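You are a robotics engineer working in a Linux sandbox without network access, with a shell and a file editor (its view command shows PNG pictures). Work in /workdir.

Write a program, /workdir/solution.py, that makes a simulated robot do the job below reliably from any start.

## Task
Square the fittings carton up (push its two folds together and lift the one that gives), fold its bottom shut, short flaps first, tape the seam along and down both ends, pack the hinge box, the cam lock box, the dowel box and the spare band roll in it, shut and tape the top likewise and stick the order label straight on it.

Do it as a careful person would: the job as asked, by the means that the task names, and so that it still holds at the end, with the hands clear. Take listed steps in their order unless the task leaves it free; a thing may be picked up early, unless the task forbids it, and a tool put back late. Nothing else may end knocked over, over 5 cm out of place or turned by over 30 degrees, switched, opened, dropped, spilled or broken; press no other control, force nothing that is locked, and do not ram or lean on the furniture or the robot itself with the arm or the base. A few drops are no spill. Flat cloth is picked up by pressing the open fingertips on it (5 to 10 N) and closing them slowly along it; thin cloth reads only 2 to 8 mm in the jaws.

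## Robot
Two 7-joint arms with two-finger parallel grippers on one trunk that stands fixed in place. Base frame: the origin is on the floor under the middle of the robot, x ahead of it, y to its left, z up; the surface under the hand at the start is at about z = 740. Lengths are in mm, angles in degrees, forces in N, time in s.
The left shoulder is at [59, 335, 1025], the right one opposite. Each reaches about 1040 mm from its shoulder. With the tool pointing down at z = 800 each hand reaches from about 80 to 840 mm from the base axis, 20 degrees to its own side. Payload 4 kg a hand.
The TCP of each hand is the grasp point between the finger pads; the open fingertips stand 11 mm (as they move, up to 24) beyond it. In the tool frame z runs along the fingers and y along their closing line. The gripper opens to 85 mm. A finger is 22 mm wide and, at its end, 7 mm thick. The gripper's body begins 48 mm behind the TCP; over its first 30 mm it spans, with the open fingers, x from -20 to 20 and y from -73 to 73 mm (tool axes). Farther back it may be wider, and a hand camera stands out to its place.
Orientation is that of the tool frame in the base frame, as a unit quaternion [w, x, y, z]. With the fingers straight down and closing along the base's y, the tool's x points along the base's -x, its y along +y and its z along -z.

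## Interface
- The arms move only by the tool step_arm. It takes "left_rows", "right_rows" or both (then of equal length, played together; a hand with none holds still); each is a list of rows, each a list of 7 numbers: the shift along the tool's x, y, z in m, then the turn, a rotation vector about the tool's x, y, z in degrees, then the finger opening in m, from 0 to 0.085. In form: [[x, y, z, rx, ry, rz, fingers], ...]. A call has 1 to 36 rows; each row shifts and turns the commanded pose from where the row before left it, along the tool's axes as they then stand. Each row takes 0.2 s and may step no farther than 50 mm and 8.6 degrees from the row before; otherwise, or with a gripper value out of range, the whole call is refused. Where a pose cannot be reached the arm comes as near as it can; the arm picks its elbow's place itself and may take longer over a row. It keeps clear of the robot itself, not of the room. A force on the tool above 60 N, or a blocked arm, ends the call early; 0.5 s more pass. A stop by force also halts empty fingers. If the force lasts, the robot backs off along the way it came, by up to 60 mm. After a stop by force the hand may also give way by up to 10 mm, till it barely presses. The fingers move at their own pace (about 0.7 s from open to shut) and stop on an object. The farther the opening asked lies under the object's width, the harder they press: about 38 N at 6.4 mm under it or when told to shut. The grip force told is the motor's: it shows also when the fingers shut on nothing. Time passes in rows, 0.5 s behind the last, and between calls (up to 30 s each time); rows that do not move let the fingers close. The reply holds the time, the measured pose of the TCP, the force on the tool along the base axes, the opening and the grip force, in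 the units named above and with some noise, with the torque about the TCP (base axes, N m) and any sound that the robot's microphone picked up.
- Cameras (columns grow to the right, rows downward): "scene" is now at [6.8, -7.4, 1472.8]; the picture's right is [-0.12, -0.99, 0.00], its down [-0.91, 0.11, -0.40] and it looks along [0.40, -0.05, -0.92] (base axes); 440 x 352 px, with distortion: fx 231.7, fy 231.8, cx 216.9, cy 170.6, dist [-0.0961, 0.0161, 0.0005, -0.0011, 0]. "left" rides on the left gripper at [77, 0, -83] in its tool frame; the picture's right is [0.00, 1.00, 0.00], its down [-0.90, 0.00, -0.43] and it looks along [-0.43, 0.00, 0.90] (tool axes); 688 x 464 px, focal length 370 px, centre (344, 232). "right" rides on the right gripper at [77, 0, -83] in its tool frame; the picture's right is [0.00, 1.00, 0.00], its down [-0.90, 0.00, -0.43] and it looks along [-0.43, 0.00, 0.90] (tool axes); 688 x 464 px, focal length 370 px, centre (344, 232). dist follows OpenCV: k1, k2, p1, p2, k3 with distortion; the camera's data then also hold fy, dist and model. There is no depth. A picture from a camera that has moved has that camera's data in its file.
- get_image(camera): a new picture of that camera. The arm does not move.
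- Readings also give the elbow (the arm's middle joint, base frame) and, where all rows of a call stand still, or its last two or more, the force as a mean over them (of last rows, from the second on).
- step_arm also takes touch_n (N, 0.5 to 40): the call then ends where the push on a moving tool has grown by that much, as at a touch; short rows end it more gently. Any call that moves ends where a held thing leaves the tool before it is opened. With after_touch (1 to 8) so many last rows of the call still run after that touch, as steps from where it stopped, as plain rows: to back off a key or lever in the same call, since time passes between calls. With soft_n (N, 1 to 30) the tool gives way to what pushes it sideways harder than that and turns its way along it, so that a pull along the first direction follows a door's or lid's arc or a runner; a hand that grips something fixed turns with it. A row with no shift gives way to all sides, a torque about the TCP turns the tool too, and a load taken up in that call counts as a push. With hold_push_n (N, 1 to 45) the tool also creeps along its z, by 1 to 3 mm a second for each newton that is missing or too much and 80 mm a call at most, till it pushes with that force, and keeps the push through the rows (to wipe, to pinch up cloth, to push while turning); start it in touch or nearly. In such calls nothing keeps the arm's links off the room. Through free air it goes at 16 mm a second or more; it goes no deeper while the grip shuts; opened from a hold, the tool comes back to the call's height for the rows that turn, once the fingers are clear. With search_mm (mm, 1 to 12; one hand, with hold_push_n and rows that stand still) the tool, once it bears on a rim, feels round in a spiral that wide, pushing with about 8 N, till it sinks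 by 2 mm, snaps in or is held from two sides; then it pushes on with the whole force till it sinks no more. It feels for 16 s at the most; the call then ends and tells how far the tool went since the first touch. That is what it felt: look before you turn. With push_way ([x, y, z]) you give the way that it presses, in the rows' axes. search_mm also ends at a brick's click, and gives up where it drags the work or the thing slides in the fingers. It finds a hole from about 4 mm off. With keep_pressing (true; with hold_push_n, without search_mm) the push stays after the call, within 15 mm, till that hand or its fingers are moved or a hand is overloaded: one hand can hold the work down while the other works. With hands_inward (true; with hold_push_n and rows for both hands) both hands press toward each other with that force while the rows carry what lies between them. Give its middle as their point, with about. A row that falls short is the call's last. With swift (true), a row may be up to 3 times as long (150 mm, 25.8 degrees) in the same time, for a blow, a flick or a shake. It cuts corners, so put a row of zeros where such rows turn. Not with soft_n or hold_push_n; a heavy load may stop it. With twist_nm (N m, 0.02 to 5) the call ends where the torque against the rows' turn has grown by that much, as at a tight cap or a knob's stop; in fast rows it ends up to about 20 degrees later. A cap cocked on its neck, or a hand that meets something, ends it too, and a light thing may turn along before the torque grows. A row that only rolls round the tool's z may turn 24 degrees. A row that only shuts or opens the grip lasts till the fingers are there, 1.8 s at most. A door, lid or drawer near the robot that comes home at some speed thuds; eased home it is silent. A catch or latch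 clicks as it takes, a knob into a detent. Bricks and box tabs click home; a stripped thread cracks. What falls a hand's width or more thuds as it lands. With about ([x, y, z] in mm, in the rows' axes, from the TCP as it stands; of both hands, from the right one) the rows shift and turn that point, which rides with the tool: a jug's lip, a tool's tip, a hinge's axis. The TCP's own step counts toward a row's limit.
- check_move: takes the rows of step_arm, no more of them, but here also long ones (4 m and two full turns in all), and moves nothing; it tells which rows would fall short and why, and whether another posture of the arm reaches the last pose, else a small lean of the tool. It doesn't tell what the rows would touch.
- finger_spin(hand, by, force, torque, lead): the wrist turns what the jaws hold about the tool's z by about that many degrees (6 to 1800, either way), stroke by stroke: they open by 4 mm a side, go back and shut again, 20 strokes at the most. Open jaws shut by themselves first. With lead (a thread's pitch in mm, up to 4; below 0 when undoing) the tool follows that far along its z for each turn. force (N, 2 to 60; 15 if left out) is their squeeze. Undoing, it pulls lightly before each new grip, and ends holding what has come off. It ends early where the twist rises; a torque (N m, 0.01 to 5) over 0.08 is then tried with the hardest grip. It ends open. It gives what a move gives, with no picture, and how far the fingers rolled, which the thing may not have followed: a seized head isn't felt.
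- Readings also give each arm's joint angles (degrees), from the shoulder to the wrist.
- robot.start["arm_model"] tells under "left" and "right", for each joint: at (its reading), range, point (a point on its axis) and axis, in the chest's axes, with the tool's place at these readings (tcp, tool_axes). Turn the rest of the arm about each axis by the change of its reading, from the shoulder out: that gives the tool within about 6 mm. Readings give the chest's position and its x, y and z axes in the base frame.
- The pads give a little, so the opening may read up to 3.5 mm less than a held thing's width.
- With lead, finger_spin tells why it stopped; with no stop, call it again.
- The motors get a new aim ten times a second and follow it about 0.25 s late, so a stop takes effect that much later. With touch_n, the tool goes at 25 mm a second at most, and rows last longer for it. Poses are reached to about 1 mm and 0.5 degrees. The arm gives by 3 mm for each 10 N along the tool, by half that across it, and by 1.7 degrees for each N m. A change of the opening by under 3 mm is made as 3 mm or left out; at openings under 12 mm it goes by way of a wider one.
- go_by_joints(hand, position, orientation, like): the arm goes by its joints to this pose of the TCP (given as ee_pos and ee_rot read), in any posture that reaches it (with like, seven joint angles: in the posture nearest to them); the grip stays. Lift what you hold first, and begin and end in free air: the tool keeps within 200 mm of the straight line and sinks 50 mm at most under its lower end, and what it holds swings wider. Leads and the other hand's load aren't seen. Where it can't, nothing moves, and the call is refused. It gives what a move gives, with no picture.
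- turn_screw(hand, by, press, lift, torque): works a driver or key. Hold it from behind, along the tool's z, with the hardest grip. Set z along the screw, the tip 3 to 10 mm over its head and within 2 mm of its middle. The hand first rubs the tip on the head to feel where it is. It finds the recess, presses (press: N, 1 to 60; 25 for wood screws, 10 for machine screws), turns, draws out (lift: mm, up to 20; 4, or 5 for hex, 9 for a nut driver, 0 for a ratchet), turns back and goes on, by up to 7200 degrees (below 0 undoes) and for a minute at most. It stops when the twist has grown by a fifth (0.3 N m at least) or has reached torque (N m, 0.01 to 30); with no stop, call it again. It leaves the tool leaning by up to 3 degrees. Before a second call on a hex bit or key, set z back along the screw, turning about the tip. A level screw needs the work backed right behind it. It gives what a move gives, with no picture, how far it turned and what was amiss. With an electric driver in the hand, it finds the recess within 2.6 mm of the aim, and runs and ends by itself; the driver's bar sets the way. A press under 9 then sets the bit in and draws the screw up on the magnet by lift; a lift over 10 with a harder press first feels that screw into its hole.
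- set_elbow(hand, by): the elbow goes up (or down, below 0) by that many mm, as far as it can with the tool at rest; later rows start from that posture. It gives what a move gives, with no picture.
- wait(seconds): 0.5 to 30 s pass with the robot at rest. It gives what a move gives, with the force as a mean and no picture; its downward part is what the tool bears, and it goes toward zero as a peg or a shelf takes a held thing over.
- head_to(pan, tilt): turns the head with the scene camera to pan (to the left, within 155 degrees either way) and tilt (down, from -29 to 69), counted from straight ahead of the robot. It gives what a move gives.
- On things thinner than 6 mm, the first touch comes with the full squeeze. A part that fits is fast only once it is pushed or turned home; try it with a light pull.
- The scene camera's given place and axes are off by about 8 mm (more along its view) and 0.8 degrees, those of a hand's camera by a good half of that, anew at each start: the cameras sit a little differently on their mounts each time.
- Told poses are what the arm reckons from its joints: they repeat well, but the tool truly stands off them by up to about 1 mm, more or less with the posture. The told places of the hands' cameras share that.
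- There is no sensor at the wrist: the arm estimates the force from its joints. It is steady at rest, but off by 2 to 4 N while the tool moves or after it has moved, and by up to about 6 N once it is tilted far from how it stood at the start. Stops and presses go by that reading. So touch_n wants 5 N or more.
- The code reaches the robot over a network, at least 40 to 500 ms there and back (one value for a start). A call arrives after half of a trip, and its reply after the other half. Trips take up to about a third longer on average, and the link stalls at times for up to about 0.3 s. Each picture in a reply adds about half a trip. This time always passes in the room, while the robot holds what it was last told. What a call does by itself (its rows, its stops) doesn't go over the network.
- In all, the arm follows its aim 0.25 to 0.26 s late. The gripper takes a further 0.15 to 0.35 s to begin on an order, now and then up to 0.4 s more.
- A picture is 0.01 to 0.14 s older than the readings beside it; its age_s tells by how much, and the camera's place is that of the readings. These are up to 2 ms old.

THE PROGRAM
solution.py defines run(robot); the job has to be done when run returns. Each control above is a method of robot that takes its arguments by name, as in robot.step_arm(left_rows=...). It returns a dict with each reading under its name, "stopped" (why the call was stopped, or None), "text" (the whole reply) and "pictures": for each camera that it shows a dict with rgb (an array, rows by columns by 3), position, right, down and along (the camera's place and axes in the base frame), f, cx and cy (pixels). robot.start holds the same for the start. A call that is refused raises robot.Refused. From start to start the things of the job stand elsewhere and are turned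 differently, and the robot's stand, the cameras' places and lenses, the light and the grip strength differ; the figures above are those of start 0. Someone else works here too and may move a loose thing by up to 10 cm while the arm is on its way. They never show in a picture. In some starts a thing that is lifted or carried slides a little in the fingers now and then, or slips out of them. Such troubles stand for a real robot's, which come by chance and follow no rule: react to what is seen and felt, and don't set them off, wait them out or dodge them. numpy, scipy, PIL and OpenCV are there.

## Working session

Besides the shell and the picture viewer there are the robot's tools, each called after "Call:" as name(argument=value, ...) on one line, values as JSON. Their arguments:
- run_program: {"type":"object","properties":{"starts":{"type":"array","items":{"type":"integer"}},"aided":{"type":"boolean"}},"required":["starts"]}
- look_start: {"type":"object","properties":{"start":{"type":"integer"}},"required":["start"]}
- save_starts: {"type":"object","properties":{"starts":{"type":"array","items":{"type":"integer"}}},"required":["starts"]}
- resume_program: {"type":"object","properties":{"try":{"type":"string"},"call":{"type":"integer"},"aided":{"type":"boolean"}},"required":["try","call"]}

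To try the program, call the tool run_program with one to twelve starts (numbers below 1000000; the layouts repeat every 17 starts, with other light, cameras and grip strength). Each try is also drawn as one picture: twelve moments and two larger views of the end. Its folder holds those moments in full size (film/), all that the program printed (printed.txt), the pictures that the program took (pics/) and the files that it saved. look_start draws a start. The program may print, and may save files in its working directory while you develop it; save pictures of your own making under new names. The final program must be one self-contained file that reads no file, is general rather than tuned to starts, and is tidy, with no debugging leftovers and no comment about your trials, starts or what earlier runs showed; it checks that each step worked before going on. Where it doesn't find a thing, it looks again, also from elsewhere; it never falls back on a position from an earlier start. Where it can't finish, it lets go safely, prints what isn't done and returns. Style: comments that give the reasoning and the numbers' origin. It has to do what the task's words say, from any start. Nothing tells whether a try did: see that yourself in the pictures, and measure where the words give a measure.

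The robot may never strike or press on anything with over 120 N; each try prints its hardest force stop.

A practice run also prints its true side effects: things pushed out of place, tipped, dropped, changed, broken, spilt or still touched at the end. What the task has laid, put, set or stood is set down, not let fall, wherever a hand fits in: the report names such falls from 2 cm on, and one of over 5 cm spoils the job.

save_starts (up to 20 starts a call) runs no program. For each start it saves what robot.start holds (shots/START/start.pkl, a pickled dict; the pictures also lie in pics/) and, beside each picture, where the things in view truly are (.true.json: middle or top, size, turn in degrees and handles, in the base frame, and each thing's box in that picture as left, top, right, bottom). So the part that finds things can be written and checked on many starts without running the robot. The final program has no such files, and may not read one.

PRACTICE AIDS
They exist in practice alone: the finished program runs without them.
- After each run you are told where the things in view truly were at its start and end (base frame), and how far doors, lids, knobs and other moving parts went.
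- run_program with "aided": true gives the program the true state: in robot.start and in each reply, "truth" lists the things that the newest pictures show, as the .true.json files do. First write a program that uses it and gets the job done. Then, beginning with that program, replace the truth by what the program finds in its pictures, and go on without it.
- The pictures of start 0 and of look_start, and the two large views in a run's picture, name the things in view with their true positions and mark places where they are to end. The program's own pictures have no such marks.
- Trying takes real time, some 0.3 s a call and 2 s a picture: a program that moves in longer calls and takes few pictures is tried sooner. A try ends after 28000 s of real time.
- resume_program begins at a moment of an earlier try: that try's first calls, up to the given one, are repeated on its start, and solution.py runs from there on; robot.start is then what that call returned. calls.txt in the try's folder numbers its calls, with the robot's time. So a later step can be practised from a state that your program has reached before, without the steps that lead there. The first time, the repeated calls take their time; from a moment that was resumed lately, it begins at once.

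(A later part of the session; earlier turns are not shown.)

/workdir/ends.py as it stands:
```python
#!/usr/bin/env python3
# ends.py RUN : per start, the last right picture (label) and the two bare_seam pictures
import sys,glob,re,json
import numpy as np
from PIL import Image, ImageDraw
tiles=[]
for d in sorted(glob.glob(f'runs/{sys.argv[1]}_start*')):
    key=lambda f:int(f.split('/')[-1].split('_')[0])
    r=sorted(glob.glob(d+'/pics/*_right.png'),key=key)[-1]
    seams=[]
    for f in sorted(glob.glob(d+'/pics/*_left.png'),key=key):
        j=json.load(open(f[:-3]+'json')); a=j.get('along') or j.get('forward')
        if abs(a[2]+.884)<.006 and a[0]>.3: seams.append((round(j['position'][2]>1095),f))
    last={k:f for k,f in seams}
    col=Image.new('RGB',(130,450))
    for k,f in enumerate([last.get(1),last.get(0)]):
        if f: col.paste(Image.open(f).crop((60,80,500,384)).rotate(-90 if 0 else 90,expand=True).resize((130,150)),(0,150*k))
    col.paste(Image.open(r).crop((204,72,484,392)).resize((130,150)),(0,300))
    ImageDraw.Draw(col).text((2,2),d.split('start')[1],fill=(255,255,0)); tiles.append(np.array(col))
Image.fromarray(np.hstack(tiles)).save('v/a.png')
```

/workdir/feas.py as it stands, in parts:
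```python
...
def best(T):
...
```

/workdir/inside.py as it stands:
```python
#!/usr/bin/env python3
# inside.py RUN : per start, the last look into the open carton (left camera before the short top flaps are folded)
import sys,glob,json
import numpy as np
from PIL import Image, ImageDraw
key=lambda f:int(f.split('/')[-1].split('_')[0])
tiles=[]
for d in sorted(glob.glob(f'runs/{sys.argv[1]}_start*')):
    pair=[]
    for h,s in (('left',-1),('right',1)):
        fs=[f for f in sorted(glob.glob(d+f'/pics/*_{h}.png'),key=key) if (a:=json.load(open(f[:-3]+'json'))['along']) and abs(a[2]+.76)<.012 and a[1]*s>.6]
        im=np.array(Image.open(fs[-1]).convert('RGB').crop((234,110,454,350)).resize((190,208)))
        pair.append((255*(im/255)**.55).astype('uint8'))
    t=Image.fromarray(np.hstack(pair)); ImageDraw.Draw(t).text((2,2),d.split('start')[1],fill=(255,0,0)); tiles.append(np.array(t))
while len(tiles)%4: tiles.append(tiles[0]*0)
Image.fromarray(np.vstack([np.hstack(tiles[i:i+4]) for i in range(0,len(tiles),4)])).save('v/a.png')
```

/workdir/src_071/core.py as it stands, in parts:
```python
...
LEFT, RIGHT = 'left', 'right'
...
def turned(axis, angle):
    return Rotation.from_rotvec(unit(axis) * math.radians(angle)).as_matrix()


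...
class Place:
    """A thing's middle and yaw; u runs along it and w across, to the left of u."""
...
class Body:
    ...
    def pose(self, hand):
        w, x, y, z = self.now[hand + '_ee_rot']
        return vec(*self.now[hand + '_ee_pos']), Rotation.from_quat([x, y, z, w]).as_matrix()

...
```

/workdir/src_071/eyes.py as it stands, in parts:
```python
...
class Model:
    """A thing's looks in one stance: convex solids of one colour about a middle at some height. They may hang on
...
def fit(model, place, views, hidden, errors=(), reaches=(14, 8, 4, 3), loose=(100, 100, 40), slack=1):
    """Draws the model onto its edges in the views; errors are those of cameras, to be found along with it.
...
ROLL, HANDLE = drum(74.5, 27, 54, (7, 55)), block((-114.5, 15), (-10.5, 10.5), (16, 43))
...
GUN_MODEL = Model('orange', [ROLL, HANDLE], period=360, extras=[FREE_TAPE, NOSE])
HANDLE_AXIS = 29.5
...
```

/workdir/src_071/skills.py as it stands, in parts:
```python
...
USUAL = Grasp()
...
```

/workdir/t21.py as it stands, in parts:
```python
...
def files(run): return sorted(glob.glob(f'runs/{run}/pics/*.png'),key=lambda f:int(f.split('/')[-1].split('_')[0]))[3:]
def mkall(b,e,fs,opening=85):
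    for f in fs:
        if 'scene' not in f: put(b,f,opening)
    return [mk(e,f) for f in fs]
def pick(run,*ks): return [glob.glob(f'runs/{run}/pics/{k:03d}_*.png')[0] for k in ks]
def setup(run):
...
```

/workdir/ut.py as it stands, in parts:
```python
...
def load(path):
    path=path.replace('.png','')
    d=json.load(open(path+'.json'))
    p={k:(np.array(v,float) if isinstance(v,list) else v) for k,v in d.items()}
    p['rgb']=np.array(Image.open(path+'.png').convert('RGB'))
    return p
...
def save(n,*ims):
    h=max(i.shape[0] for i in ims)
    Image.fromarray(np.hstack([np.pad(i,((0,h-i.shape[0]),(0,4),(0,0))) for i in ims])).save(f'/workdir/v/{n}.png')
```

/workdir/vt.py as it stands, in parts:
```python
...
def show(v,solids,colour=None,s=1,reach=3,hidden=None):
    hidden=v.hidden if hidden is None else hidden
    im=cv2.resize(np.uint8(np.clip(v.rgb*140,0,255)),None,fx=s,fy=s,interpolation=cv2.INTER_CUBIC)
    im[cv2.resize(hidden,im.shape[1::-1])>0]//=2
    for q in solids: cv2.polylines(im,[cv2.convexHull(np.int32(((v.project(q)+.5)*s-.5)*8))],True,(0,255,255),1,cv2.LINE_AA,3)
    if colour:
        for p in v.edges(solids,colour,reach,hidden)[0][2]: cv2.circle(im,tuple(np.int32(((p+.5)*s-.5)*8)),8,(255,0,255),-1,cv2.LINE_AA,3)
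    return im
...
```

```bash
cd /workdir && grep -n -A28 "    def slide" src/eyes.py && cat t21.py && python3 - <<'E'
import glob,json
key=lambda f:int(f.split('/')[-1].split('_')[0])
fs=sorted(glob.glob('runs/071_start253/pics/*_right.json'),key=key)
k=[i for i,f in enumerate(fs) if json.load(open(f))['along'][2]>.3]
print([key(fs[i]) for i in k]); print([key(f) for f in fs[k[0]-3:k[0]+8]])
E
```

```text
603:    def slide(self, hand, colour, solids, spread, camera):
604-        """How a thing has slid between the pads, where solids tell in the tool's axes how it should lie:
605-        along x and z, and turned about y. None if it does not show. A shift along y is the camera's error."""
606-        p, R = self.body.pose(hand)
607-
608-        def slid(dx, dz, turn, dy):
609-            return [p + (s @ turned(Y, turn).T + (dx, dy, dz)) @ R.T for s in solids]
610-
611-        view, model = self.view(camera), Model(colour, slid, 0, 360, (0, 0, 0, 0), spread, [(0, 0, 12, 0), (0, 0, -12, 0)])
612-        _, values, share, looks = fit(model, Place(0, 0, 0, 0), [view], [view.hidden], (), (14, 8, 4, 3, 2), (1e-3,) * 3)
613-        return values[:3] if share > .4 and looks > 20 else None       # part of its outline may be against a like colour
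614-
615-    def calibrate(self, views):
616-        """Finds how the cameras sit on their mounts: that must make the flat carton fit all views at once."""
617-        hidden = [v.hidden for v in views]
618-        place, _, share, _ = fit(FLAT, self.place[CARTON], views, hidden, list(self.error.values()), (35, 25, 14, 8, 4, 3, 3))
619-        if share > SURE:
620-            self.note(CARTON, place)
621-        else:
622-            for error in self.error.values():
623-                error[:] = 0
624-        return share > SURE
# offline harness for runs without a log: calibrates from the survey pictures
from vt import *
from PIL import Image
def files(run): return sorted(glob.glob(f'runs/{run}/pics/*.png'),key=lambda f:int(f.split('/')[-1].split('_')[0]))[3:]
def mkall(b,e,fs,opening=85):
    for f in fs:
        if 'scene' not in f: put(b,f,opening)
    return [mk(e,f) for f in fs]
def pick(run,*ks): return [glob.glob(f'runs/{run}/pics/{k:03d}_*.png')[0] for k in ks]
def setup(run):
    n=int(run.split('start')[1]); b=Body(Still(n)); e=Eyes(b); fs=files(run); c=f'/tmp/cal_{run}.pkl'
    for h in HANDS:
        q=b.joints(h); pose=(vec(500,SIDE[h]*360,1080),frame(leaning(X,20),X))
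        for p in b.route(h,pose)[1]: q,_=b.arm[h].follow(q,p)
        x,y,z,w=Rotation.from_matrix(pose[1]).as_quat(); b.now.update({h+'_ee_pos':pose[0],h+'_ee_rot':[w,x,y,z],h+'_joint angles':q})
    if os.path.exists(c): vars(e).update(pickle.load(open(c,'rb'))); return b,e
    s=mk(e,fs[0]); e.find_table(s); e.see(CARTON,[s])
    ok=e.calibrate([s]+mkall(b,e,fs[1:3])+mkall(b,e,fs[3:5])); e.find_table(s)
    if not ok: print('NO CAL',run)
    pickle.dump({k:vars(e)[k] for k in ('error','front','right','left','leaflet','tint')},open(c,'wb')); e.place.clear()
    return b,e
if __name__=='__main__':
    np.set_printoptions(precision=1,suppress=True); run='065_start205'; b,e=setup(run); ims=[]
    for ks in ((316,317),(331,332,333),(382,383)):
        vs=mkall(b,e,pick(run,*ks)); hid=[v.hidden for v in vs]; M=FORMS[7]
        fits=[e.match(CARTON,M,vs,hid,p) for p in search(M,vs,hid,e.spots(12,-10))]; s,p,_,val=max(fits,key=lambda f:f[0])
        print(ks,s,p.middle,p.yaw,val,fit(M,p,vs,hid,slack=3)[1:])
        ims.append(show(vs[-2],M.at(p,val),'brown',reach=14))
    Image.fromarray(np.hstack(ims[::2])).save('v/a.png')
[249, 322, 396, 468, 540, 626, 695, 763, 832]
[239, 241, 244, 249, 255, 266, 270, 274, 278, 282, 286]
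```

```bash
cd /workdir && cat > t27.py <<'E'
# gun slide offline: t27.py RUN pic...
from t21 import *
import sys
np.set_printoptions(precision=1,suppress=True)
def slide_fit(b,e,f,opening=22):
    v=mkall(b,e,[f],opening)[0]; p,R=b.pose(RIGHT); solids=[(ROLL-HANDLE_AXIS*Z-USUAL.point)@USUAL.axes]
    def slid(dx,dz,turn,dy): return [p+(s@turned(Y,turn).T+(dx,dy,dz))@R.T for s in solids]
    m=Model(GUN_MODEL.colour,slid,0,360,(0,0,0,0),(6,.1,8,2),[(0,0,12,0),(0,0,-12,0)])
    _,val,share,looks=fit(m,Place(0,0,0,0),[v],[v.hidden],(),(14,8,4,3,2),(1e-3,)*3)
    return v,slid(*val),val,share,looks
if __name__=='__main__':
    run=sys.argv[1]; b,e=setup(run); ims=[]; print(e.error[RIGHT],e.tint[RIGHT],GUN_MODEL.colour)
    for f in pick(run,*map(int,sys.argv[2:])):
        v,S,val,share,looks=slide_fit(b,e,f); print(f[-13:],val,round(share,2),looks)
        ims.append(np.array(Image.fromarray(show(v,S,GUN_MODEL.colour,reach=4)).resize((516,348))))
    Image.fromarray(np.hstack(ims[:2])).save('v/a.png')
E
python3 t27.py 071_start253 244 249 322 396 468
```

```text
[-0.   4.1  6.3 -0.5 -0.2 -0.4] [1.1 1.  0.9] orangeTraceback (most recent call last):
  File "/workdir/t27.py", line 14, in <module>
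    v,S,val,share,looks=slide_fit(b,e,f); print(f[-13:],val,round(share,2),looks)
                        ~~~~~~~~~^^^^^^^
  File "/workdir/t27.py", line 6, in slide_fit
    v=mkall(b,e,[f],opening)[0]; p,R=b.pose(RIGHT); solids=[(ROLL-HANDLE_AXIS*Z-USUAL.point)@USUAL.axes]
                                                                                ^^^^^
NameError: name 'USUAL' is not defined
```

View /workdir/v/a.png

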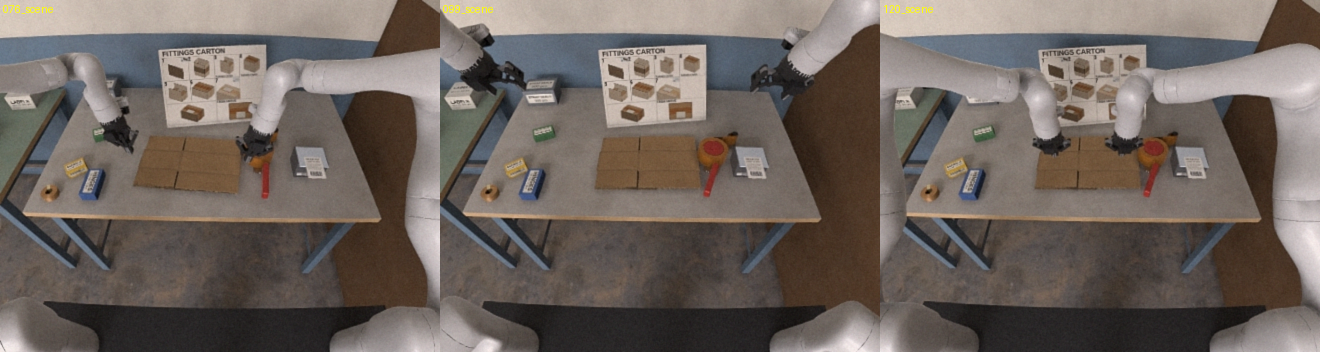

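```bash
cd /workdir && sed -i 's/^import sys$/import sys\nfrom solution import USUAL/' t27.py && python3 t27.py 071_start253 244 249 255 322 396 468
```

```text
[-0.   4.1  6.3 -0.5 -0.2 -0.4] [1.1 1.  0.9] orange
244_right.png [ 1.2  0.  -2.1  1.7] 0.98 119
249_right.png [ -0.8   0.  -27.   -6. ] 0.13 116
255_right.png [  7.1   0.  -23.1  -6.3] 0.14 122
322_right.png [ -0.1   0.  -26.4  -5.9] 0.12 116
396_right.png [ -0.8   0.  -26.9  -5.9] 0.13 117
468_right.png [ -0.4   0.  -25.1  -5.3] 0.12 122
```

View /workdir/v/a.png

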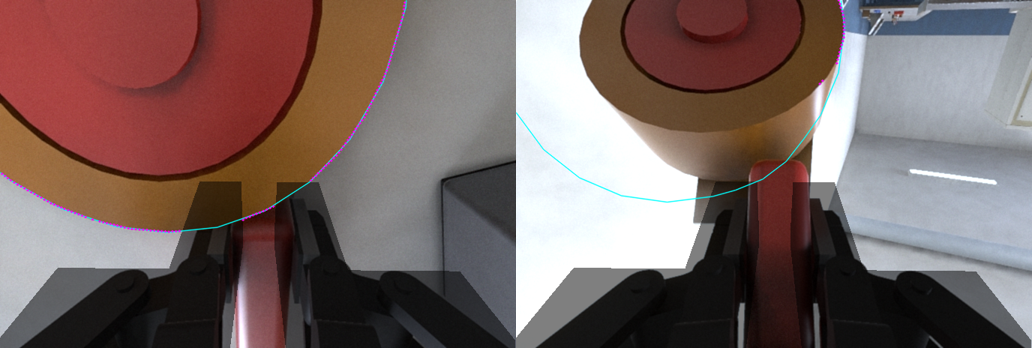

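```bash
cd /workdir && cat > t28.py <<'E'
# turn of the gun in the fingers at the first look over the carton, for many runs
from t27 import *
from multiprocessing import Pool
def wide(b,e,f):
    v=mkall(b,e,[f],22)[0]; p,R=b.pose(RIGHT); solids=[(ROLL-HANDLE_AXIS*Z-USUAL.point)@USUAL.axes]; best=None
    for t0 in (0,-20,-35,-50,-65,-80):
        def slid(dx,dz,turn,dy): return [p+(s@turned(Y,turn+t0).T+(dx,dy,dz))@R.T for s in solids]
        _,val,share,looks=fit(Model('orange',slid,0,360,(0,0,0,0),(6,.1+3*bool(t0),8,2)),Place(0,0,0,0),[v],[v.hidden],(),(25,14,8,4,3,2),(1e-3,)*3)
        if best is None or share>best[0]: best=(share,val+(0,0,t0,0))
        if share>.7: break
    return best
def one(run):
    b,e=setup(run); fs=[f for f in files(run) if 'right' in f]
    k=[i for i,f in enumerate(fs) if json.load(open(f[:-3]+'json'))['along'][2]>.25][0]
    return run[-3:],[wide(b,e,f) for f in fs[k-1:k+2]]
if __name__=='__main__':
    runs=[d[5:] for d in sorted(glob.glob('runs/07[01]_start*')+glob.glob('runs/06[89]_start*'))]
    with Pool(4) as P: res=P.map(one,runs)
    print(' '.join(f'{n}:{r[1][1][2]-r[0][1][2]:.0f}' for n,r in res))
    print([r for n,r in res if n=='253'])
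E
OMP_NUM_THREADS=1 timeout 560 python3 t28.py; awk '$1>=228 && $1<=250' runs/071_start253/calls.txt | tr '\n' ';'; echo; grep -h "take_gun.*g2[0-9]/" runs/06[1-4]_start*/log.txt | grep -o "g2[0-9]/[0-9]*" | sort | uniq -c | tr '\n' ';'; cat res.sh
```

```text
216:-0 217:-0 218:-0 219:-0 220:-5 221:-0 222:-5 223:-1 224:-0 225:-1 226:-0 227:-3 228:-4 229:-4 230:-1 231:-1 232:-1 233:-1 234:-0 235:-0 236:-1 237:-5 238:-1 239:-0 240:-2 241:-0 242:-1 243:-0 244:-0 245:-0 246:-2 247:-0 248:-0 249:-0 240:-2 250:-5 251:0 252:-0 253:-48 254:-1 255:-0 256:-1 257:-0 258:-1 259:-0
[[(np.float64(0.9663865546218487), array([ 1.2,  0. , -2.1,  1.7])), (np.float64(0.20863309352517986), array([ 16.8,   7.3, -49.8,   1.1])), (np.float64(0.4444444444444444), array([ 14.8,   9. , -47.5,   1.2]))]]
228 650.3 s step_arm;229 653.3 s step_arm;230 653.9 s get_image;231 654.6 s get_image;232 655.3 s get_image;233 666.9 s step_arm;234 667.4 s get_image;235 668.0 s get_image;236 668.7 s get_image;237 674.7 s step_arm;238 675.2 s get_image;239 675.9 s get_image;240 676.5 s get_image;241 682.5 s step_arm;242 682.9 s get_image;243 683.5 s get_image;244 684.3 s get_image;245 687.6 s step_arm;246 688.0 s get_image;247 688.7 s get_image;248 689.4 s get_image;249 692.6 s step_arm;250 695.6 s step_arm;
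      2 g22/20;      7 g22/24;      4 g22/25;      4 g22/26;      2 g22/27;      3 g22/28;      1 g22/29;      3 g22/31;      4 g22/32;      7 g22/34;      5 g22/36;      6 g22/37;      9 g22/38;      1 g22/39;      3 g22/40;      2 g22/41;      5 g22/42;      6 g22/43;      2 g22/44;      6 g22/45;#!/bin/bash
# res.sh run call [extra src]: solution.py that resumes from that state
cd /workdir; r=$1; c=$2; shift; shift
echo "STATE = $(cat runs/$r/state$c.txt)" > src/state.py; ./mk.sh core eyes skills job dbg state "$@"
```

```bash
cd /workdir && ls && cmp solution.py solution_071.bak && ./ends.py 071 && wc -l src/*.py | tail -30
```

```text
__pycache__
cs.py
dev
ed.py
ends.py
ev.sh
fake.py
feas.py
feas2.py
fit.py
fit2.py
fv.sh
inside.py
kin.py
lab.py
last.sh
lay.py
lg.sh
m.py
mk.sh
pics
res.sh
runs
see.sh
sh.sh
shots
solution.py
solution_065.bak
solution_068.bak
solution_071.bak
src
src_047
src_050
src_054
src_056
src_058
src_059
src_060
src_062
src_064
src_065
src_068
src_071
src_old
start0
sub.py
summ.py
summ2.py
t1.py
t10.py
t11.py
t12.py
t13.py
t14.py
t15.py
t16.py
t17.py
t18.py
t19.py
t2.py
t20.py
t21.py
t22.py
t23.py
t24.py
t25.py
t26.py
t27.py
t28.py
t3.py
t4.py
t5.py
t6.py
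t9.py
tables.json
ut.py
v
vt.py
   438 src/core.py
   156 src/dbg.py
    18 src/e1.py
    20 src/e10.py
    21 src/e2.py
    20 src/e3.py
    18 src/e4.py
    23 src/e5.py
    19 src/e6.py
    15 src/e7.py
    23 src/e8.py
    10 src/e9.py
   624 src/eyes.py
   409 src/job.py
    38 src/job0.py
    33 src/plan.py
    21 src/rec.py
   971 src/skills.py
     1 src/state.py
     4 src/stop5.py
    14 src/vis.py
  2896 total
```

View /workdir/v/a.png

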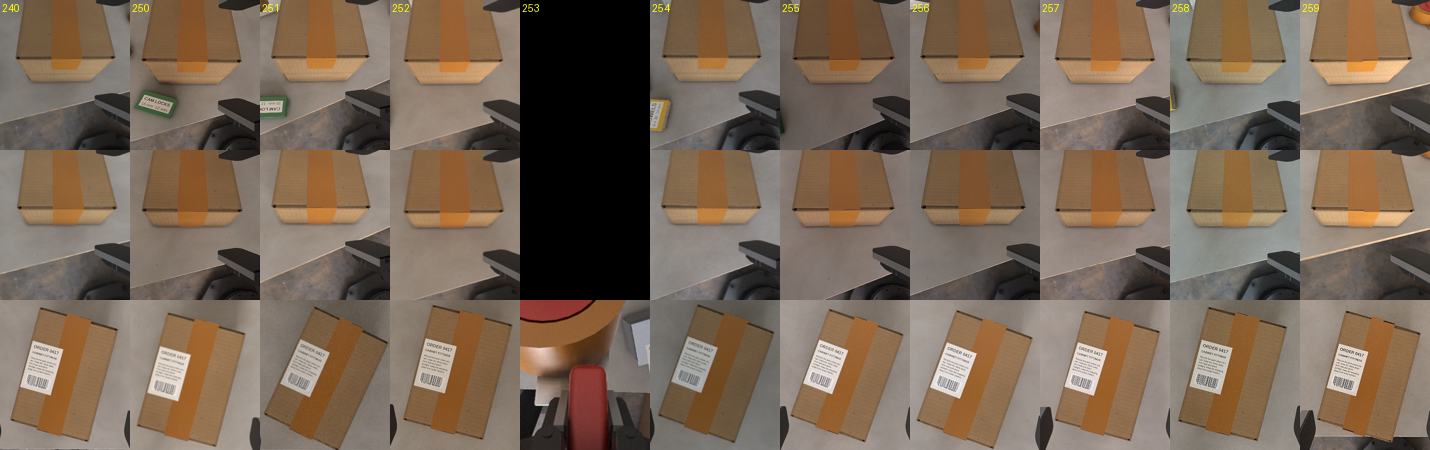

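```bash
cd /workdir && ./inside.py 071
```

```text
(no output)
```

View /workdir/v/a.png

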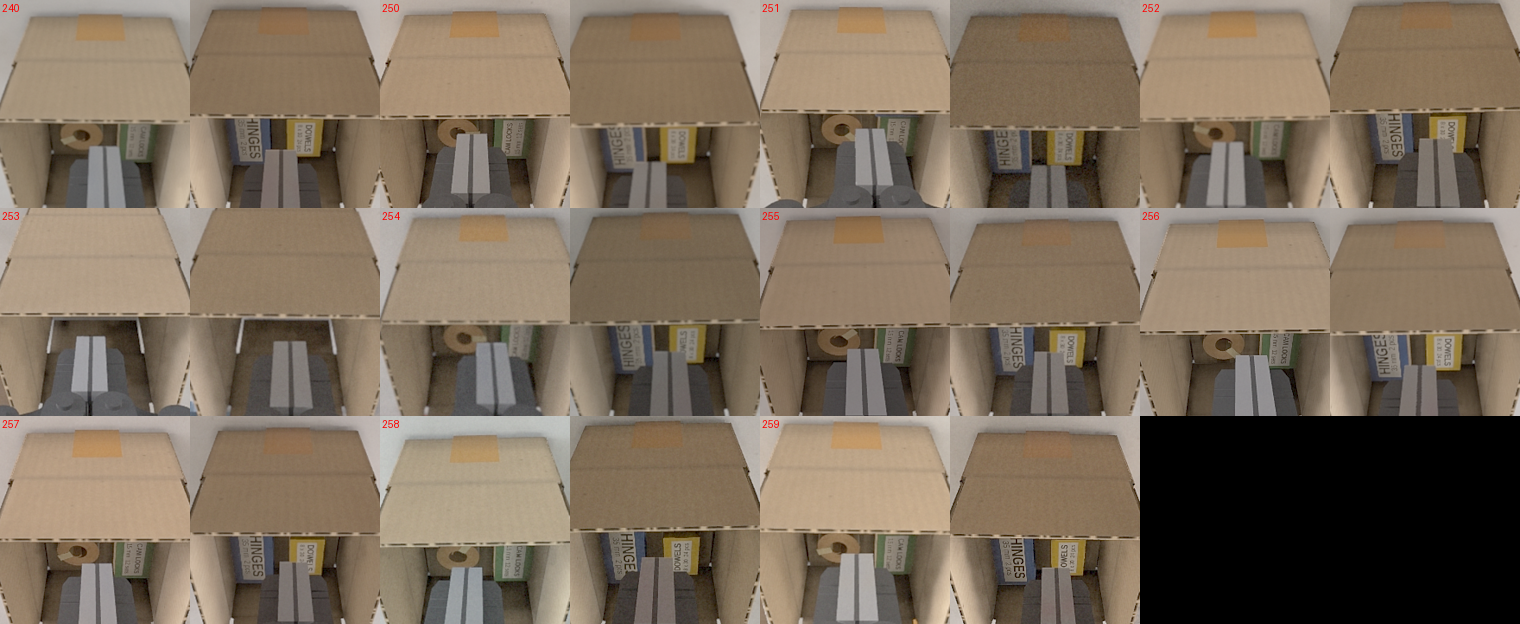

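```bash
cd /workdir && cat src/core.py
```

```text
"""Squares up, folds, tapes, packs and labels the fittings carton with two arms.

Each thing is known as a few convex solids of one colour. Their outlines are fitted to the pictures before every
step, since things may be moved. The carton goes through a fixed row of forms, so the same fit checks that the
last step worked and, after a mishap, tells where to go on. Lengths are in mm, angles in degrees, forces in N.
"""
import math
import re
from contextlib import suppress
from itertools import product

import cv2
import numpy as np
from scipy.optimize import least_squares
from scipy.spatial import KDTree
from scipy.spatial.distance import cdist
from scipy.spatial.transform import Rotation

LEFT, RIGHT = 'left', 'right'
HANDS = (LEFT, RIGHT)
SIDE = {LEFT: 1, RIGHT: -1}
X, Y, Z = np.eye(3)
TABLE = 740.0


class Trouble(Exception):
    """A step did not work out."""


class Slipped(Trouble):
    """What a hand carried has left its fingers."""


class FellShort(Trouble):
    """A hand did not get where it was sent."""


class Refusal(Trouble):
    """The robot would not make a move."""


def expect(good, what):
    if not good:
        raise Trouble(what)


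# ---------------------------------------------------------------- geometry

def vec(*a):
    return np.array(a, float)


def norm(v):
    return float(np.linalg.norm(v))


def unit(v):
    return np.asarray(v, float) / norm(v)


def sin(a):
    return math.sin(math.radians(a))


def cos(a):
    return math.cos(math.radians(a))


def wrap(a, period=360):
    return (a + period / 2) % period - period / 2


def heading(yaw):
    return vec(cos(yaw), sin(yaw), 0)


def yaw_of(v):
    return math.degrees(math.atan2(v[1], v[0]))


def turned(axis, angle):
    return Rotation.from_rotvec(unit(axis) * math.radians(angle)).as_matrix()


def rotvec(R):
    return Rotation.from_matrix(R).as_rotvec()


def matrix(rv):
    return Rotation.from_rotvec(rv).as_matrix()


def skew(vectors):
    """The matrices of the cross products with these vectors."""
    return np.tensordot(vectors, [[[0, 0, 0], [0, 0, -1], [0, 1, 0]], [[0, 0, 1], [0, 0, 0], [-1, 0, 0]],
                                  [[0, -1, 0], [1, 0, 0], [0, 0, 0]]], 1)


def frame(z, x):
    """Tool axes with the fingers along z and the camera on the side of x."""
    z = unit(z)
    x = unit(x - z * (z @ x))
    return np.column_stack([x, np.cross(z, x), z])


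def leaning(way, angle):
    """Direction of fingers that point down and, by angle, toward way."""
    return -Z * cos(angle) + way * sin(angle)


def tip_length(opening):
    """How far the fingertips stand beyond the TCP; they swing on an arc."""
    return float(np.interp(opening, [0, 20, 40, 60, 85], [23, 23.5, 21.8, 18, 10.3]))


def by_tip(point, R, opening=0):
    """The pose that has the middle between the fingertips at point."""
    return point - R[:, 2] * tip_length(opening), R, opening


def shifted(pose, by):
    return (pose[0] + by,) + tuple(pose[1:])


def despite(slide, pose):
    """The pose that brings a thing which has slid in the fingers to where it would be at pose."""
    R = pose[1] @ turned(Y, -slide[2])
    return (pose[0] - R @ (slide[0], 0, slide[1]), R) + tuple(pose[2:])


class Place:
    """A thing's middle and yaw; u runs along it and w across, to the left of u."""

    def __init__(self, x, y, z, yaw):
        self.middle, self.yaw = vec(x, y, z), yaw
        self.u, self.w = heading(yaw), heading(yaw + 90)

    def at(self, u=0, w=0, z=0):
        return self.middle + u * self.u + w * self.w + z * Z

    def put(self, points):
        """From the thing's own axes into the robot's."""
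        return self.middle + points @ np.array([self.u, self.w, Z])

    def near(self, other, mm, deg):
        return norm((other.middle - self.middle)[:2]) < mm and abs(wrap(other.yaw - self.yaw, 180)) < deg

    def but(self, z=None, yaw=None):
        return Place(*self.middle[:2], self.middle[2] if z is None else z, self.yaw if yaw is None else yaw)

    def toward(self, other, f):
        return Place(*self.middle + f * (other.middle - self.middle), self.yaw + f * (other.yaw - self.yaw))

    def facing(self, yaw):
        """The same place of a symmetric thing, with u as near to yaw as can be."""
        return self.but(yaw=yaw + wrap(self.yaw - yaw, 180))


# ---------------------------------------------------------------- the arms

UPPER_ARM, FOREARM, WRIST = 421.0, 315.0, 308.0     # by the arm model; the last is from the wrist's bend to the TCP
END_MARGIN = vec(20, 15, 20, 6, 20, 12, 20)         # degrees that each joint should stay off its ends
NEAR, FAR = 250, 730    # wrist to shoulder, with the elbow at the ends of its range


class Arm:
    """Kinematics from the robot's own arm model, to choose poses that it can follow."""

    def __init__(self, model, chest):
        self.q0 = vec(*model['at'])
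        self.limit, self.middle = np.max(model['range'], 1), np.mean(model['range'], 1)
        self.points = np.array(model['point']) + chest
        self.axes = np.array([unit(a) for a in model['axis']])
        self.cross = skew(self.axes)
        self.tcp = vec(*model['tcp']) + chest
        self.tool = matrix(rotvec(np.array(model['tool_axes']).T))
        self.shoulder = self.points[1]
        self.wall = -700        # y of the wall on the right

    def forward(self, q):
        R, t, points, axes = np.eye(3), np.zeros(3), [], []
        for p, a, K, d in zip(self.points, self.axes, self.cross, np.radians(q - self.q0)):
            points.append(R @ p + t)
            axes.append(R @ a)
            R = R @ (np.eye(3) + math.sin(d) * K + (1 - math.cos(d)) * K @ K)
            t = points[-1] - R @ p
        return R @ self.tcp + t, R @ self.tool, np.array(points), np.array(axes)

    def _jacobian(self, q):
        p, R, points, axes = self.forward(q)
        return p, R, np.vstack([np.einsum('ijk,ik->ji', skew(axes), p - points) / 300, axes.T])

    def follow(self, q, pose):
        """The joints at pose and the miss in mm, if the arm goes there from q by the least joint motion, as it does."""
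        for _ in range(12):
            p, R, J = self._jacobian(q)
            miss = np.r_[(pose[0] - p) / 300, rotvec(pose[1] @ R.T)]
            if norm(miss) < .005:
                break
            dq = J.T @ np.linalg.solve(J @ J.T + 1e-4 * np.eye(6), miss * min(1, .25 / norm(miss)))
            q = np.clip(q + np.degrees(dq), -self.limit + 2 * self.middle, self.limit)
        return q, 300 * norm(miss)

    def swivel(self, q):
        """How far the elbow is swung outward from straight up, about the line from shoulder to wrist."""
        points = self.forward(q)[2]
        line = unit(points[5] - points[1])
        up = unit(Z - line * line[2])
        elbow = points[3] - points[1]
        return math.degrees(math.atan2(elbow @ np.cross(up, line) * np.sign(self.shoulder[1]), elbow @ up))

    def postures(self, pose, bend=1):
        """Joint angles for a pose with the elbow swung out by various angles, and the wrist bent that way (1 or -1).

        They are worked out for an arm without its small offsets, which stands straight up at zero, and then refined."""
        out = pose[0] - WRIST * pose[1][:, 2] - self.shoulder
        line, d = unit(out), np.clip(norm(out), NEAR, FAR)
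        up = unit(Z - line * line[2])
        along = (d * d + UPPER_ARM ** 2 - FOREARM ** 2) / (2 * d)
        _, upright, _, axes = self.forward(np.zeros(7))
        for swivel in (0, 15, 28, 40, 52, 65, 80):
            aside = cos(swivel) * up + sin(swivel) * np.cross(up, line) * np.sign(self.shoulder[1])
            elbow = along * line + math.sqrt(UPPER_ARM ** 2 - along ** 2) * aside
            upper, fore = frame(elbow, line), frame(d * line - elbow, -elbow)
            a, b, c = Rotation.from_matrix(fore.T @ pose[1] @ upright.T).as_euler('ZYZ', True)
            q = vec(*Rotation.from_matrix(upper).as_euler('ZYZ', True), math.degrees(math.acos(upper[:, 2] @ fore[:, 2])),
                    a + 90 - 90 * bend, bend * b, c + 90 - 90 * bend)
            q, miss = self.follow(wrap(q) * np.sign(axes.sum(1)), pose)
            if miss < 2 and (abs(q - self.middle) < self.limit - self.middle - 3).all():
                yield q

    def strain(self, q, poses):
        """How badly the arm follows the poses from q: misses, joints near their ends, the elbow near the wall
        or the table, inward or far out, the upper arm so upright that the shoulder may go over, and the forearm turned over."""
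        worst = 0
        for pose in poses:
            q, miss = self.follow(q, pose)
            ends = np.maximum(0, abs(q - self.middle) - (self.limit - self.middle - END_MARGIN))
            swivel, joints = self.swivel(q), self.forward(q)[2]
            wall = max(0, self.wall + 90 - joints[:, 1].min(), TABLE + 190 - joints[3, 2])
            worst = max(worst, max(0, miss - 2) + (ends ** 2).sum() / 15 + (wall / 8) ** 2
                        + (max(0, 10 - swivel) / 8) ** 2 + (max(0, swivel - 50) / 20) ** 2
                        + (np.clip(16 - q[1], 0, 22) / 3.5) ** 2 + (max(0, abs(q[4]) - 105) / 12) ** 2)
        return worst

    def room(self, *poses):
        """The least margin of the poses in mm: to the wrist's reach, and at 4 mm a degree to the end of its bend."""
        margins = []
        for p, R, *_ in poses:
            out = p - WRIST * R[:, 2] - self.shoulder
            d = np.clip(norm(out), NEAR, FAR)
            elbow = math.acos((FOREARM ** 2 + d * d - UPPER_ARM ** 2) / (2 * FOREARM * d))
            bend = math.degrees(math.acos(unit(out) @ R[:, 2]) - .8 * elbow)
            margins += [FAR - norm(out), norm(out) - NEAR - 20, 4 * (self.limit[5] - bend)]
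        return min(margins)

    def within_reach(self, pose):
        """The pose, shifted toward or away from the shoulder as far as it needs."""
        out = unit(pose[0] - WRIST * pose[1][:, 2] - self.shoulder)
        tries = [shifted(pose, d * out) for d in (0, -15, 15, -30, 30, -50, 50, -75, 75, -100, 100, -130)]
        return max(tries, key=lambda t: min(self.room(t), 15))


class Body:
    """The robot, moved by absolute poses (position, axes, opening); None leaves a part as it is."""

    def __init__(self, robot):
        self.robot, self.now = robot, dict(robot.start)
        chest = vec(*self.now['chest position'])
        self.arm = {h: Arm(self.now['arm_model'][h], chest) for h in HANDS}
        self.aim = {h: (*self.pose(h), self.opening(h)) for h in HANDS}
        self.carrying, self.width = {}, {}      # by hand: the name of the thing, and the opening on it
        self.grasp, self.heard = None, ''       # how the gun is held; the sounds of late

    def call(self, name, **arguments):
        try:
            reply = getattr(self.robot, name)(**arguments)
        except self.robot.Refused as refusal:
            raise Refusal(f'the robot refused {name}: {refusal}')
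        self.now.update(reply)
        self.heard += ' '.join(re.findall('heard:(.*)', reply['text']))
        stop = reply.get('stopped') or ''
        if stop:    # any stop sets the aims of both hands to where they are
            self.aim = {h: (*self.pose(h), self.aim[h][2]) for h in HANDS}
        for h in self.carrying:
            if ('left the tool' in stop and h + ' hand' in stop or self.now[h + '_grip_force'] < 4
                    or self.opening(h) < self.width[h] / 2 - 1):
                raise Slipped(f'the {self.carrying.pop(h)} slipped out of the fingers')
        return reply

    def hold(self, hand, name):
        self.carrying[hand], self.width[hand] = name, self.opening(hand)

    def pose(self, hand):
        w, x, y, z = self.now[hand + '_ee_rot']
        return vec(*self.now[hand + '_ee_pos']), Rotation.from_quat([x, y, z, w]).as_matrix()

    def opening(self, hand):
        return self.now[hand + '_opening']

    def joints(self, hand):
        return vec(*self.now[hand + '_joint angles'])

    def lag(self, hand):
        """How far the tool is held off its aim: about 0.7 mm per newton, and less noisy than the force."""
        return self.pose(hand)[0] - self.aim[hand][0]

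    def wait(self, seconds):
        self.call('wait', seconds=seconds)

    def _rows(self, ways, mm, deg):
        """Cuts ways of equal length into steps of at most mm and deg."""
        rows, last = [], dict(self.aim)
        for goals in zip(*ways.values()):
            legs, n = {}, 1
            for h, goal in zip(ways, goals):
                new = tuple(a if b is None else b for a, b in zip(last[h], (*goal, None, None)))
                shift, turn = new[0] - last[h][0], rotvec(last[h][1].T @ new[1])
                n = max(n, math.ceil(max(norm(shift) / mm, math.degrees(norm(turn)) / deg) - 1e-6))
                legs[h], last[h] = (last[h], shift, turn, new[2]), new
            rows += [{h: (old[0] + shift * k / n, old[1] @ matrix(turn * k / n), opening)
                      for h, (old, shift, turn, opening) in legs.items()} for k in range(1, n + 1)]
        return rows

    def move(self, mm=40, deg=7, rest=1, touch=None, **ways):
        """Moves the named hands together through a pose or a list of poses each.

        Returns whether it ended at a touch."""
        ways = {h: way if isinstance(way, list) else [way] for h, way in ways.items()}
        rows = self._rows(ways, mm, deg)
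        rows += rows[-1:] * rest
        stops = 0
        while rows:
            before, batch = dict(self.aim), {h + '_rows': [] for h in rows[0]}
            for row in rows[:36]:
                for h, (p, R, opening) in row.items():
                    p0, R0, _ = self.aim[h]
                    step = [*R0.T @ (p - p0) / 1000, *np.degrees(rotvec(R0.T @ R)), min(opening, 85) / 1000]
                    batch[h + '_rows'].append([float(v) for v in step])
                    self.aim[h] = row[h]
            stop = self.call('step_arm', **batch, **({'touch_n': touch} if touch else {}))['stopped']
            if not stop:
                rows = rows[36:]
                continue
            if touch and 'as much as was asked' in stop:
                return True
            expect('left the tool' in stop and stops < 4, stop)
            # Two fingertips that only rested on card count as a grip too: go on from there.
            stops += 1
            done = re.search(r'row (\d+)', stop)
            rows = [{**before, **row} for row in rows[min(int(done[1]) if done else len(rows), len(rows), 36) - 1:]]
            rows = self._rows({h: [rows[0][h]] for h in HANDS}, mm, deg) + rows[1:]
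        short = [h for h in ways if norm(self.lag(h)) > 24]
        for h in short:
            self.aim[h] = (*self.pose(h), self.aim[h][2])
        if short:
            raise FellShort(f'the {short[0]} hand did not get where it was sent')
        return False

    def feel(self, **ways):
        """Moves slowly where nothing should be, and stops at a push of 12 N, well over the reading's drift."""
        expect(not self.move(mm=5, deg=3, touch=12, **ways), 'something is in the way')

    def shift(self, mm=40, rest=1, **shifts):
        self.move(mm=mm, rest=rest, **{h: (self.aim[h][0] + by,) for h, by in shifts.items()})

    def grip(self, hand, opening):
        self.move(rest=3, **{hand: (None, None, opening)})

    def route(self, hand, goal):
        """The strain and the poses of a way to goal through free air, rolling the way round that suits the wrist."""
        arm, (p0, R0, _) = self.arm[hand], self.aim[hand]
        axis = np.cross(R0[:, 2], goal[1][:, 2])
        tilt = axis / (norm(axis) + 1e-9) * math.atan2(norm(axis), R0[:, 2] @ goal[1][:, 2])
        roll = yaw_of(((matrix(tilt) @ R0).T @ goal[1])[:, 0])
        routes = []
        for r in (roll, roll - math.copysign(360, roll)):
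            way = [arm.within_reach((p0 + f * (goal[0] - p0), matrix(f * tilt) @ R0 @ turned(Z, f * r), *goal[2:]))
                   for f in np.arange(1, 8) / 8] + [goal]
            routes.append((arm.strain(self.joints(hand), way) + abs(r) / 100, way))
            if routes[0][0] < 4:
                break
        return min(routes, key=lambda route: route[0])

    def by_joints(self, hand, pose, like):
        """Where that is refused, the arm has to find a posture as it goes."""
        try:
            self.call('go_by_joints', hand=hand, position=pose[0].tolist(), like=like.tolist(),
                      orientation=np.roll(Rotation.from_matrix(pose[1]).as_quat(), 1).tolist())
            self.aim[hand] = (*pose[:2], self.aim[hand][2])
        except Refusal:
            pass

    def settle(self, hand, poses):
        """In free air: takes the posture from which the arm follows these poses best, if that gains anything."""
        arm, q, here = self.arm[hand], self.joints(hand), self.aim[hand]
        now = arm.strain(q, poses)
        if now < 2:
            return
        options = [(arm.strain(other, poses) + norm(other - q) / 100, other, here)
                   for bend in (1, -1) for other in arm.postures(here, bend)
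                   if abs(other - q).max() < 100 or norm(arm.forward((q + other) / 2)[0] - here[0]) < 70]
        # Turning the wrist over swings the tool wide, so that is done high over the table and away from the other hand.
        raised = [arm.within_reach(shifted(here, f * max(0, 1150 - here[0][2]) * Z)) for f in (1, .5)]
        high = next((pose for pose in raised if arm.strain(q, [(p, here[1]) for p in np.linspace(here[0], pose[0], 6)])
                     < arm.strain(q, [here]) + 15), here)
        alone = all(norm(high[0] - self.aim[h][0]) > 220 for h in HANDS if h != hand)
        if alone and hand not in self.carrying and min([now] + [option[0] for option in options]) > 8:
            options += [(arm.strain(other, [here] + poses) + 5, other, high)
                        for bend in (1, -1) for other in arm.postures(high, bend)]
        strain, best, pose = min(options, key=lambda option: option[0], default=(now, q, here))
        if strain < now - 1:
            if pose is not here:
                self.move(**{hand: pose})
            self.by_joints(hand, pose, best)
            if pose is not here:
                self.move(rest=2, **{hand: here})

    def fly(self, **goals):
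        """Takes each hand through free air to a pose, or to the first of a list, ready for the rest of it."""
        goals = {h: goal if isinstance(goal, list) else [goal] for h, goal in goals.items()}
        ways = {}
        for h, poses in goals.items():
            strain, ways[h] = self.route(h, poses[0])
            if strain > 9:
                self.settle(h, ways[h] + poses[1:])
        try:
            self.move(mm=48, deg=8.4, rest=2, **ways)
        except FellShort:
            # A joint has come to its end. High over the table, an empty hand may go on by its joints.
            for h, (goal, *_) in goals.items():
                postures = list(self.arm[h].postures(goal))
                if postures and h not in self.carrying and min(goal[0][2], self.aim[h][0][2]) > TABLE + 200:
                    self.by_joints(h, goal, min(postures, key=lambda q: self.arm[h].strain(q, [goal])))
            self.move(rest=2, **{h: poses[0] for h, poses in goals.items()})
        for h, poses in goals.items():
            self.settle(h, poses)
            self.aim[h] = (*self.pose(h), self.aim[h][2])       # relative rows add up small errors
```

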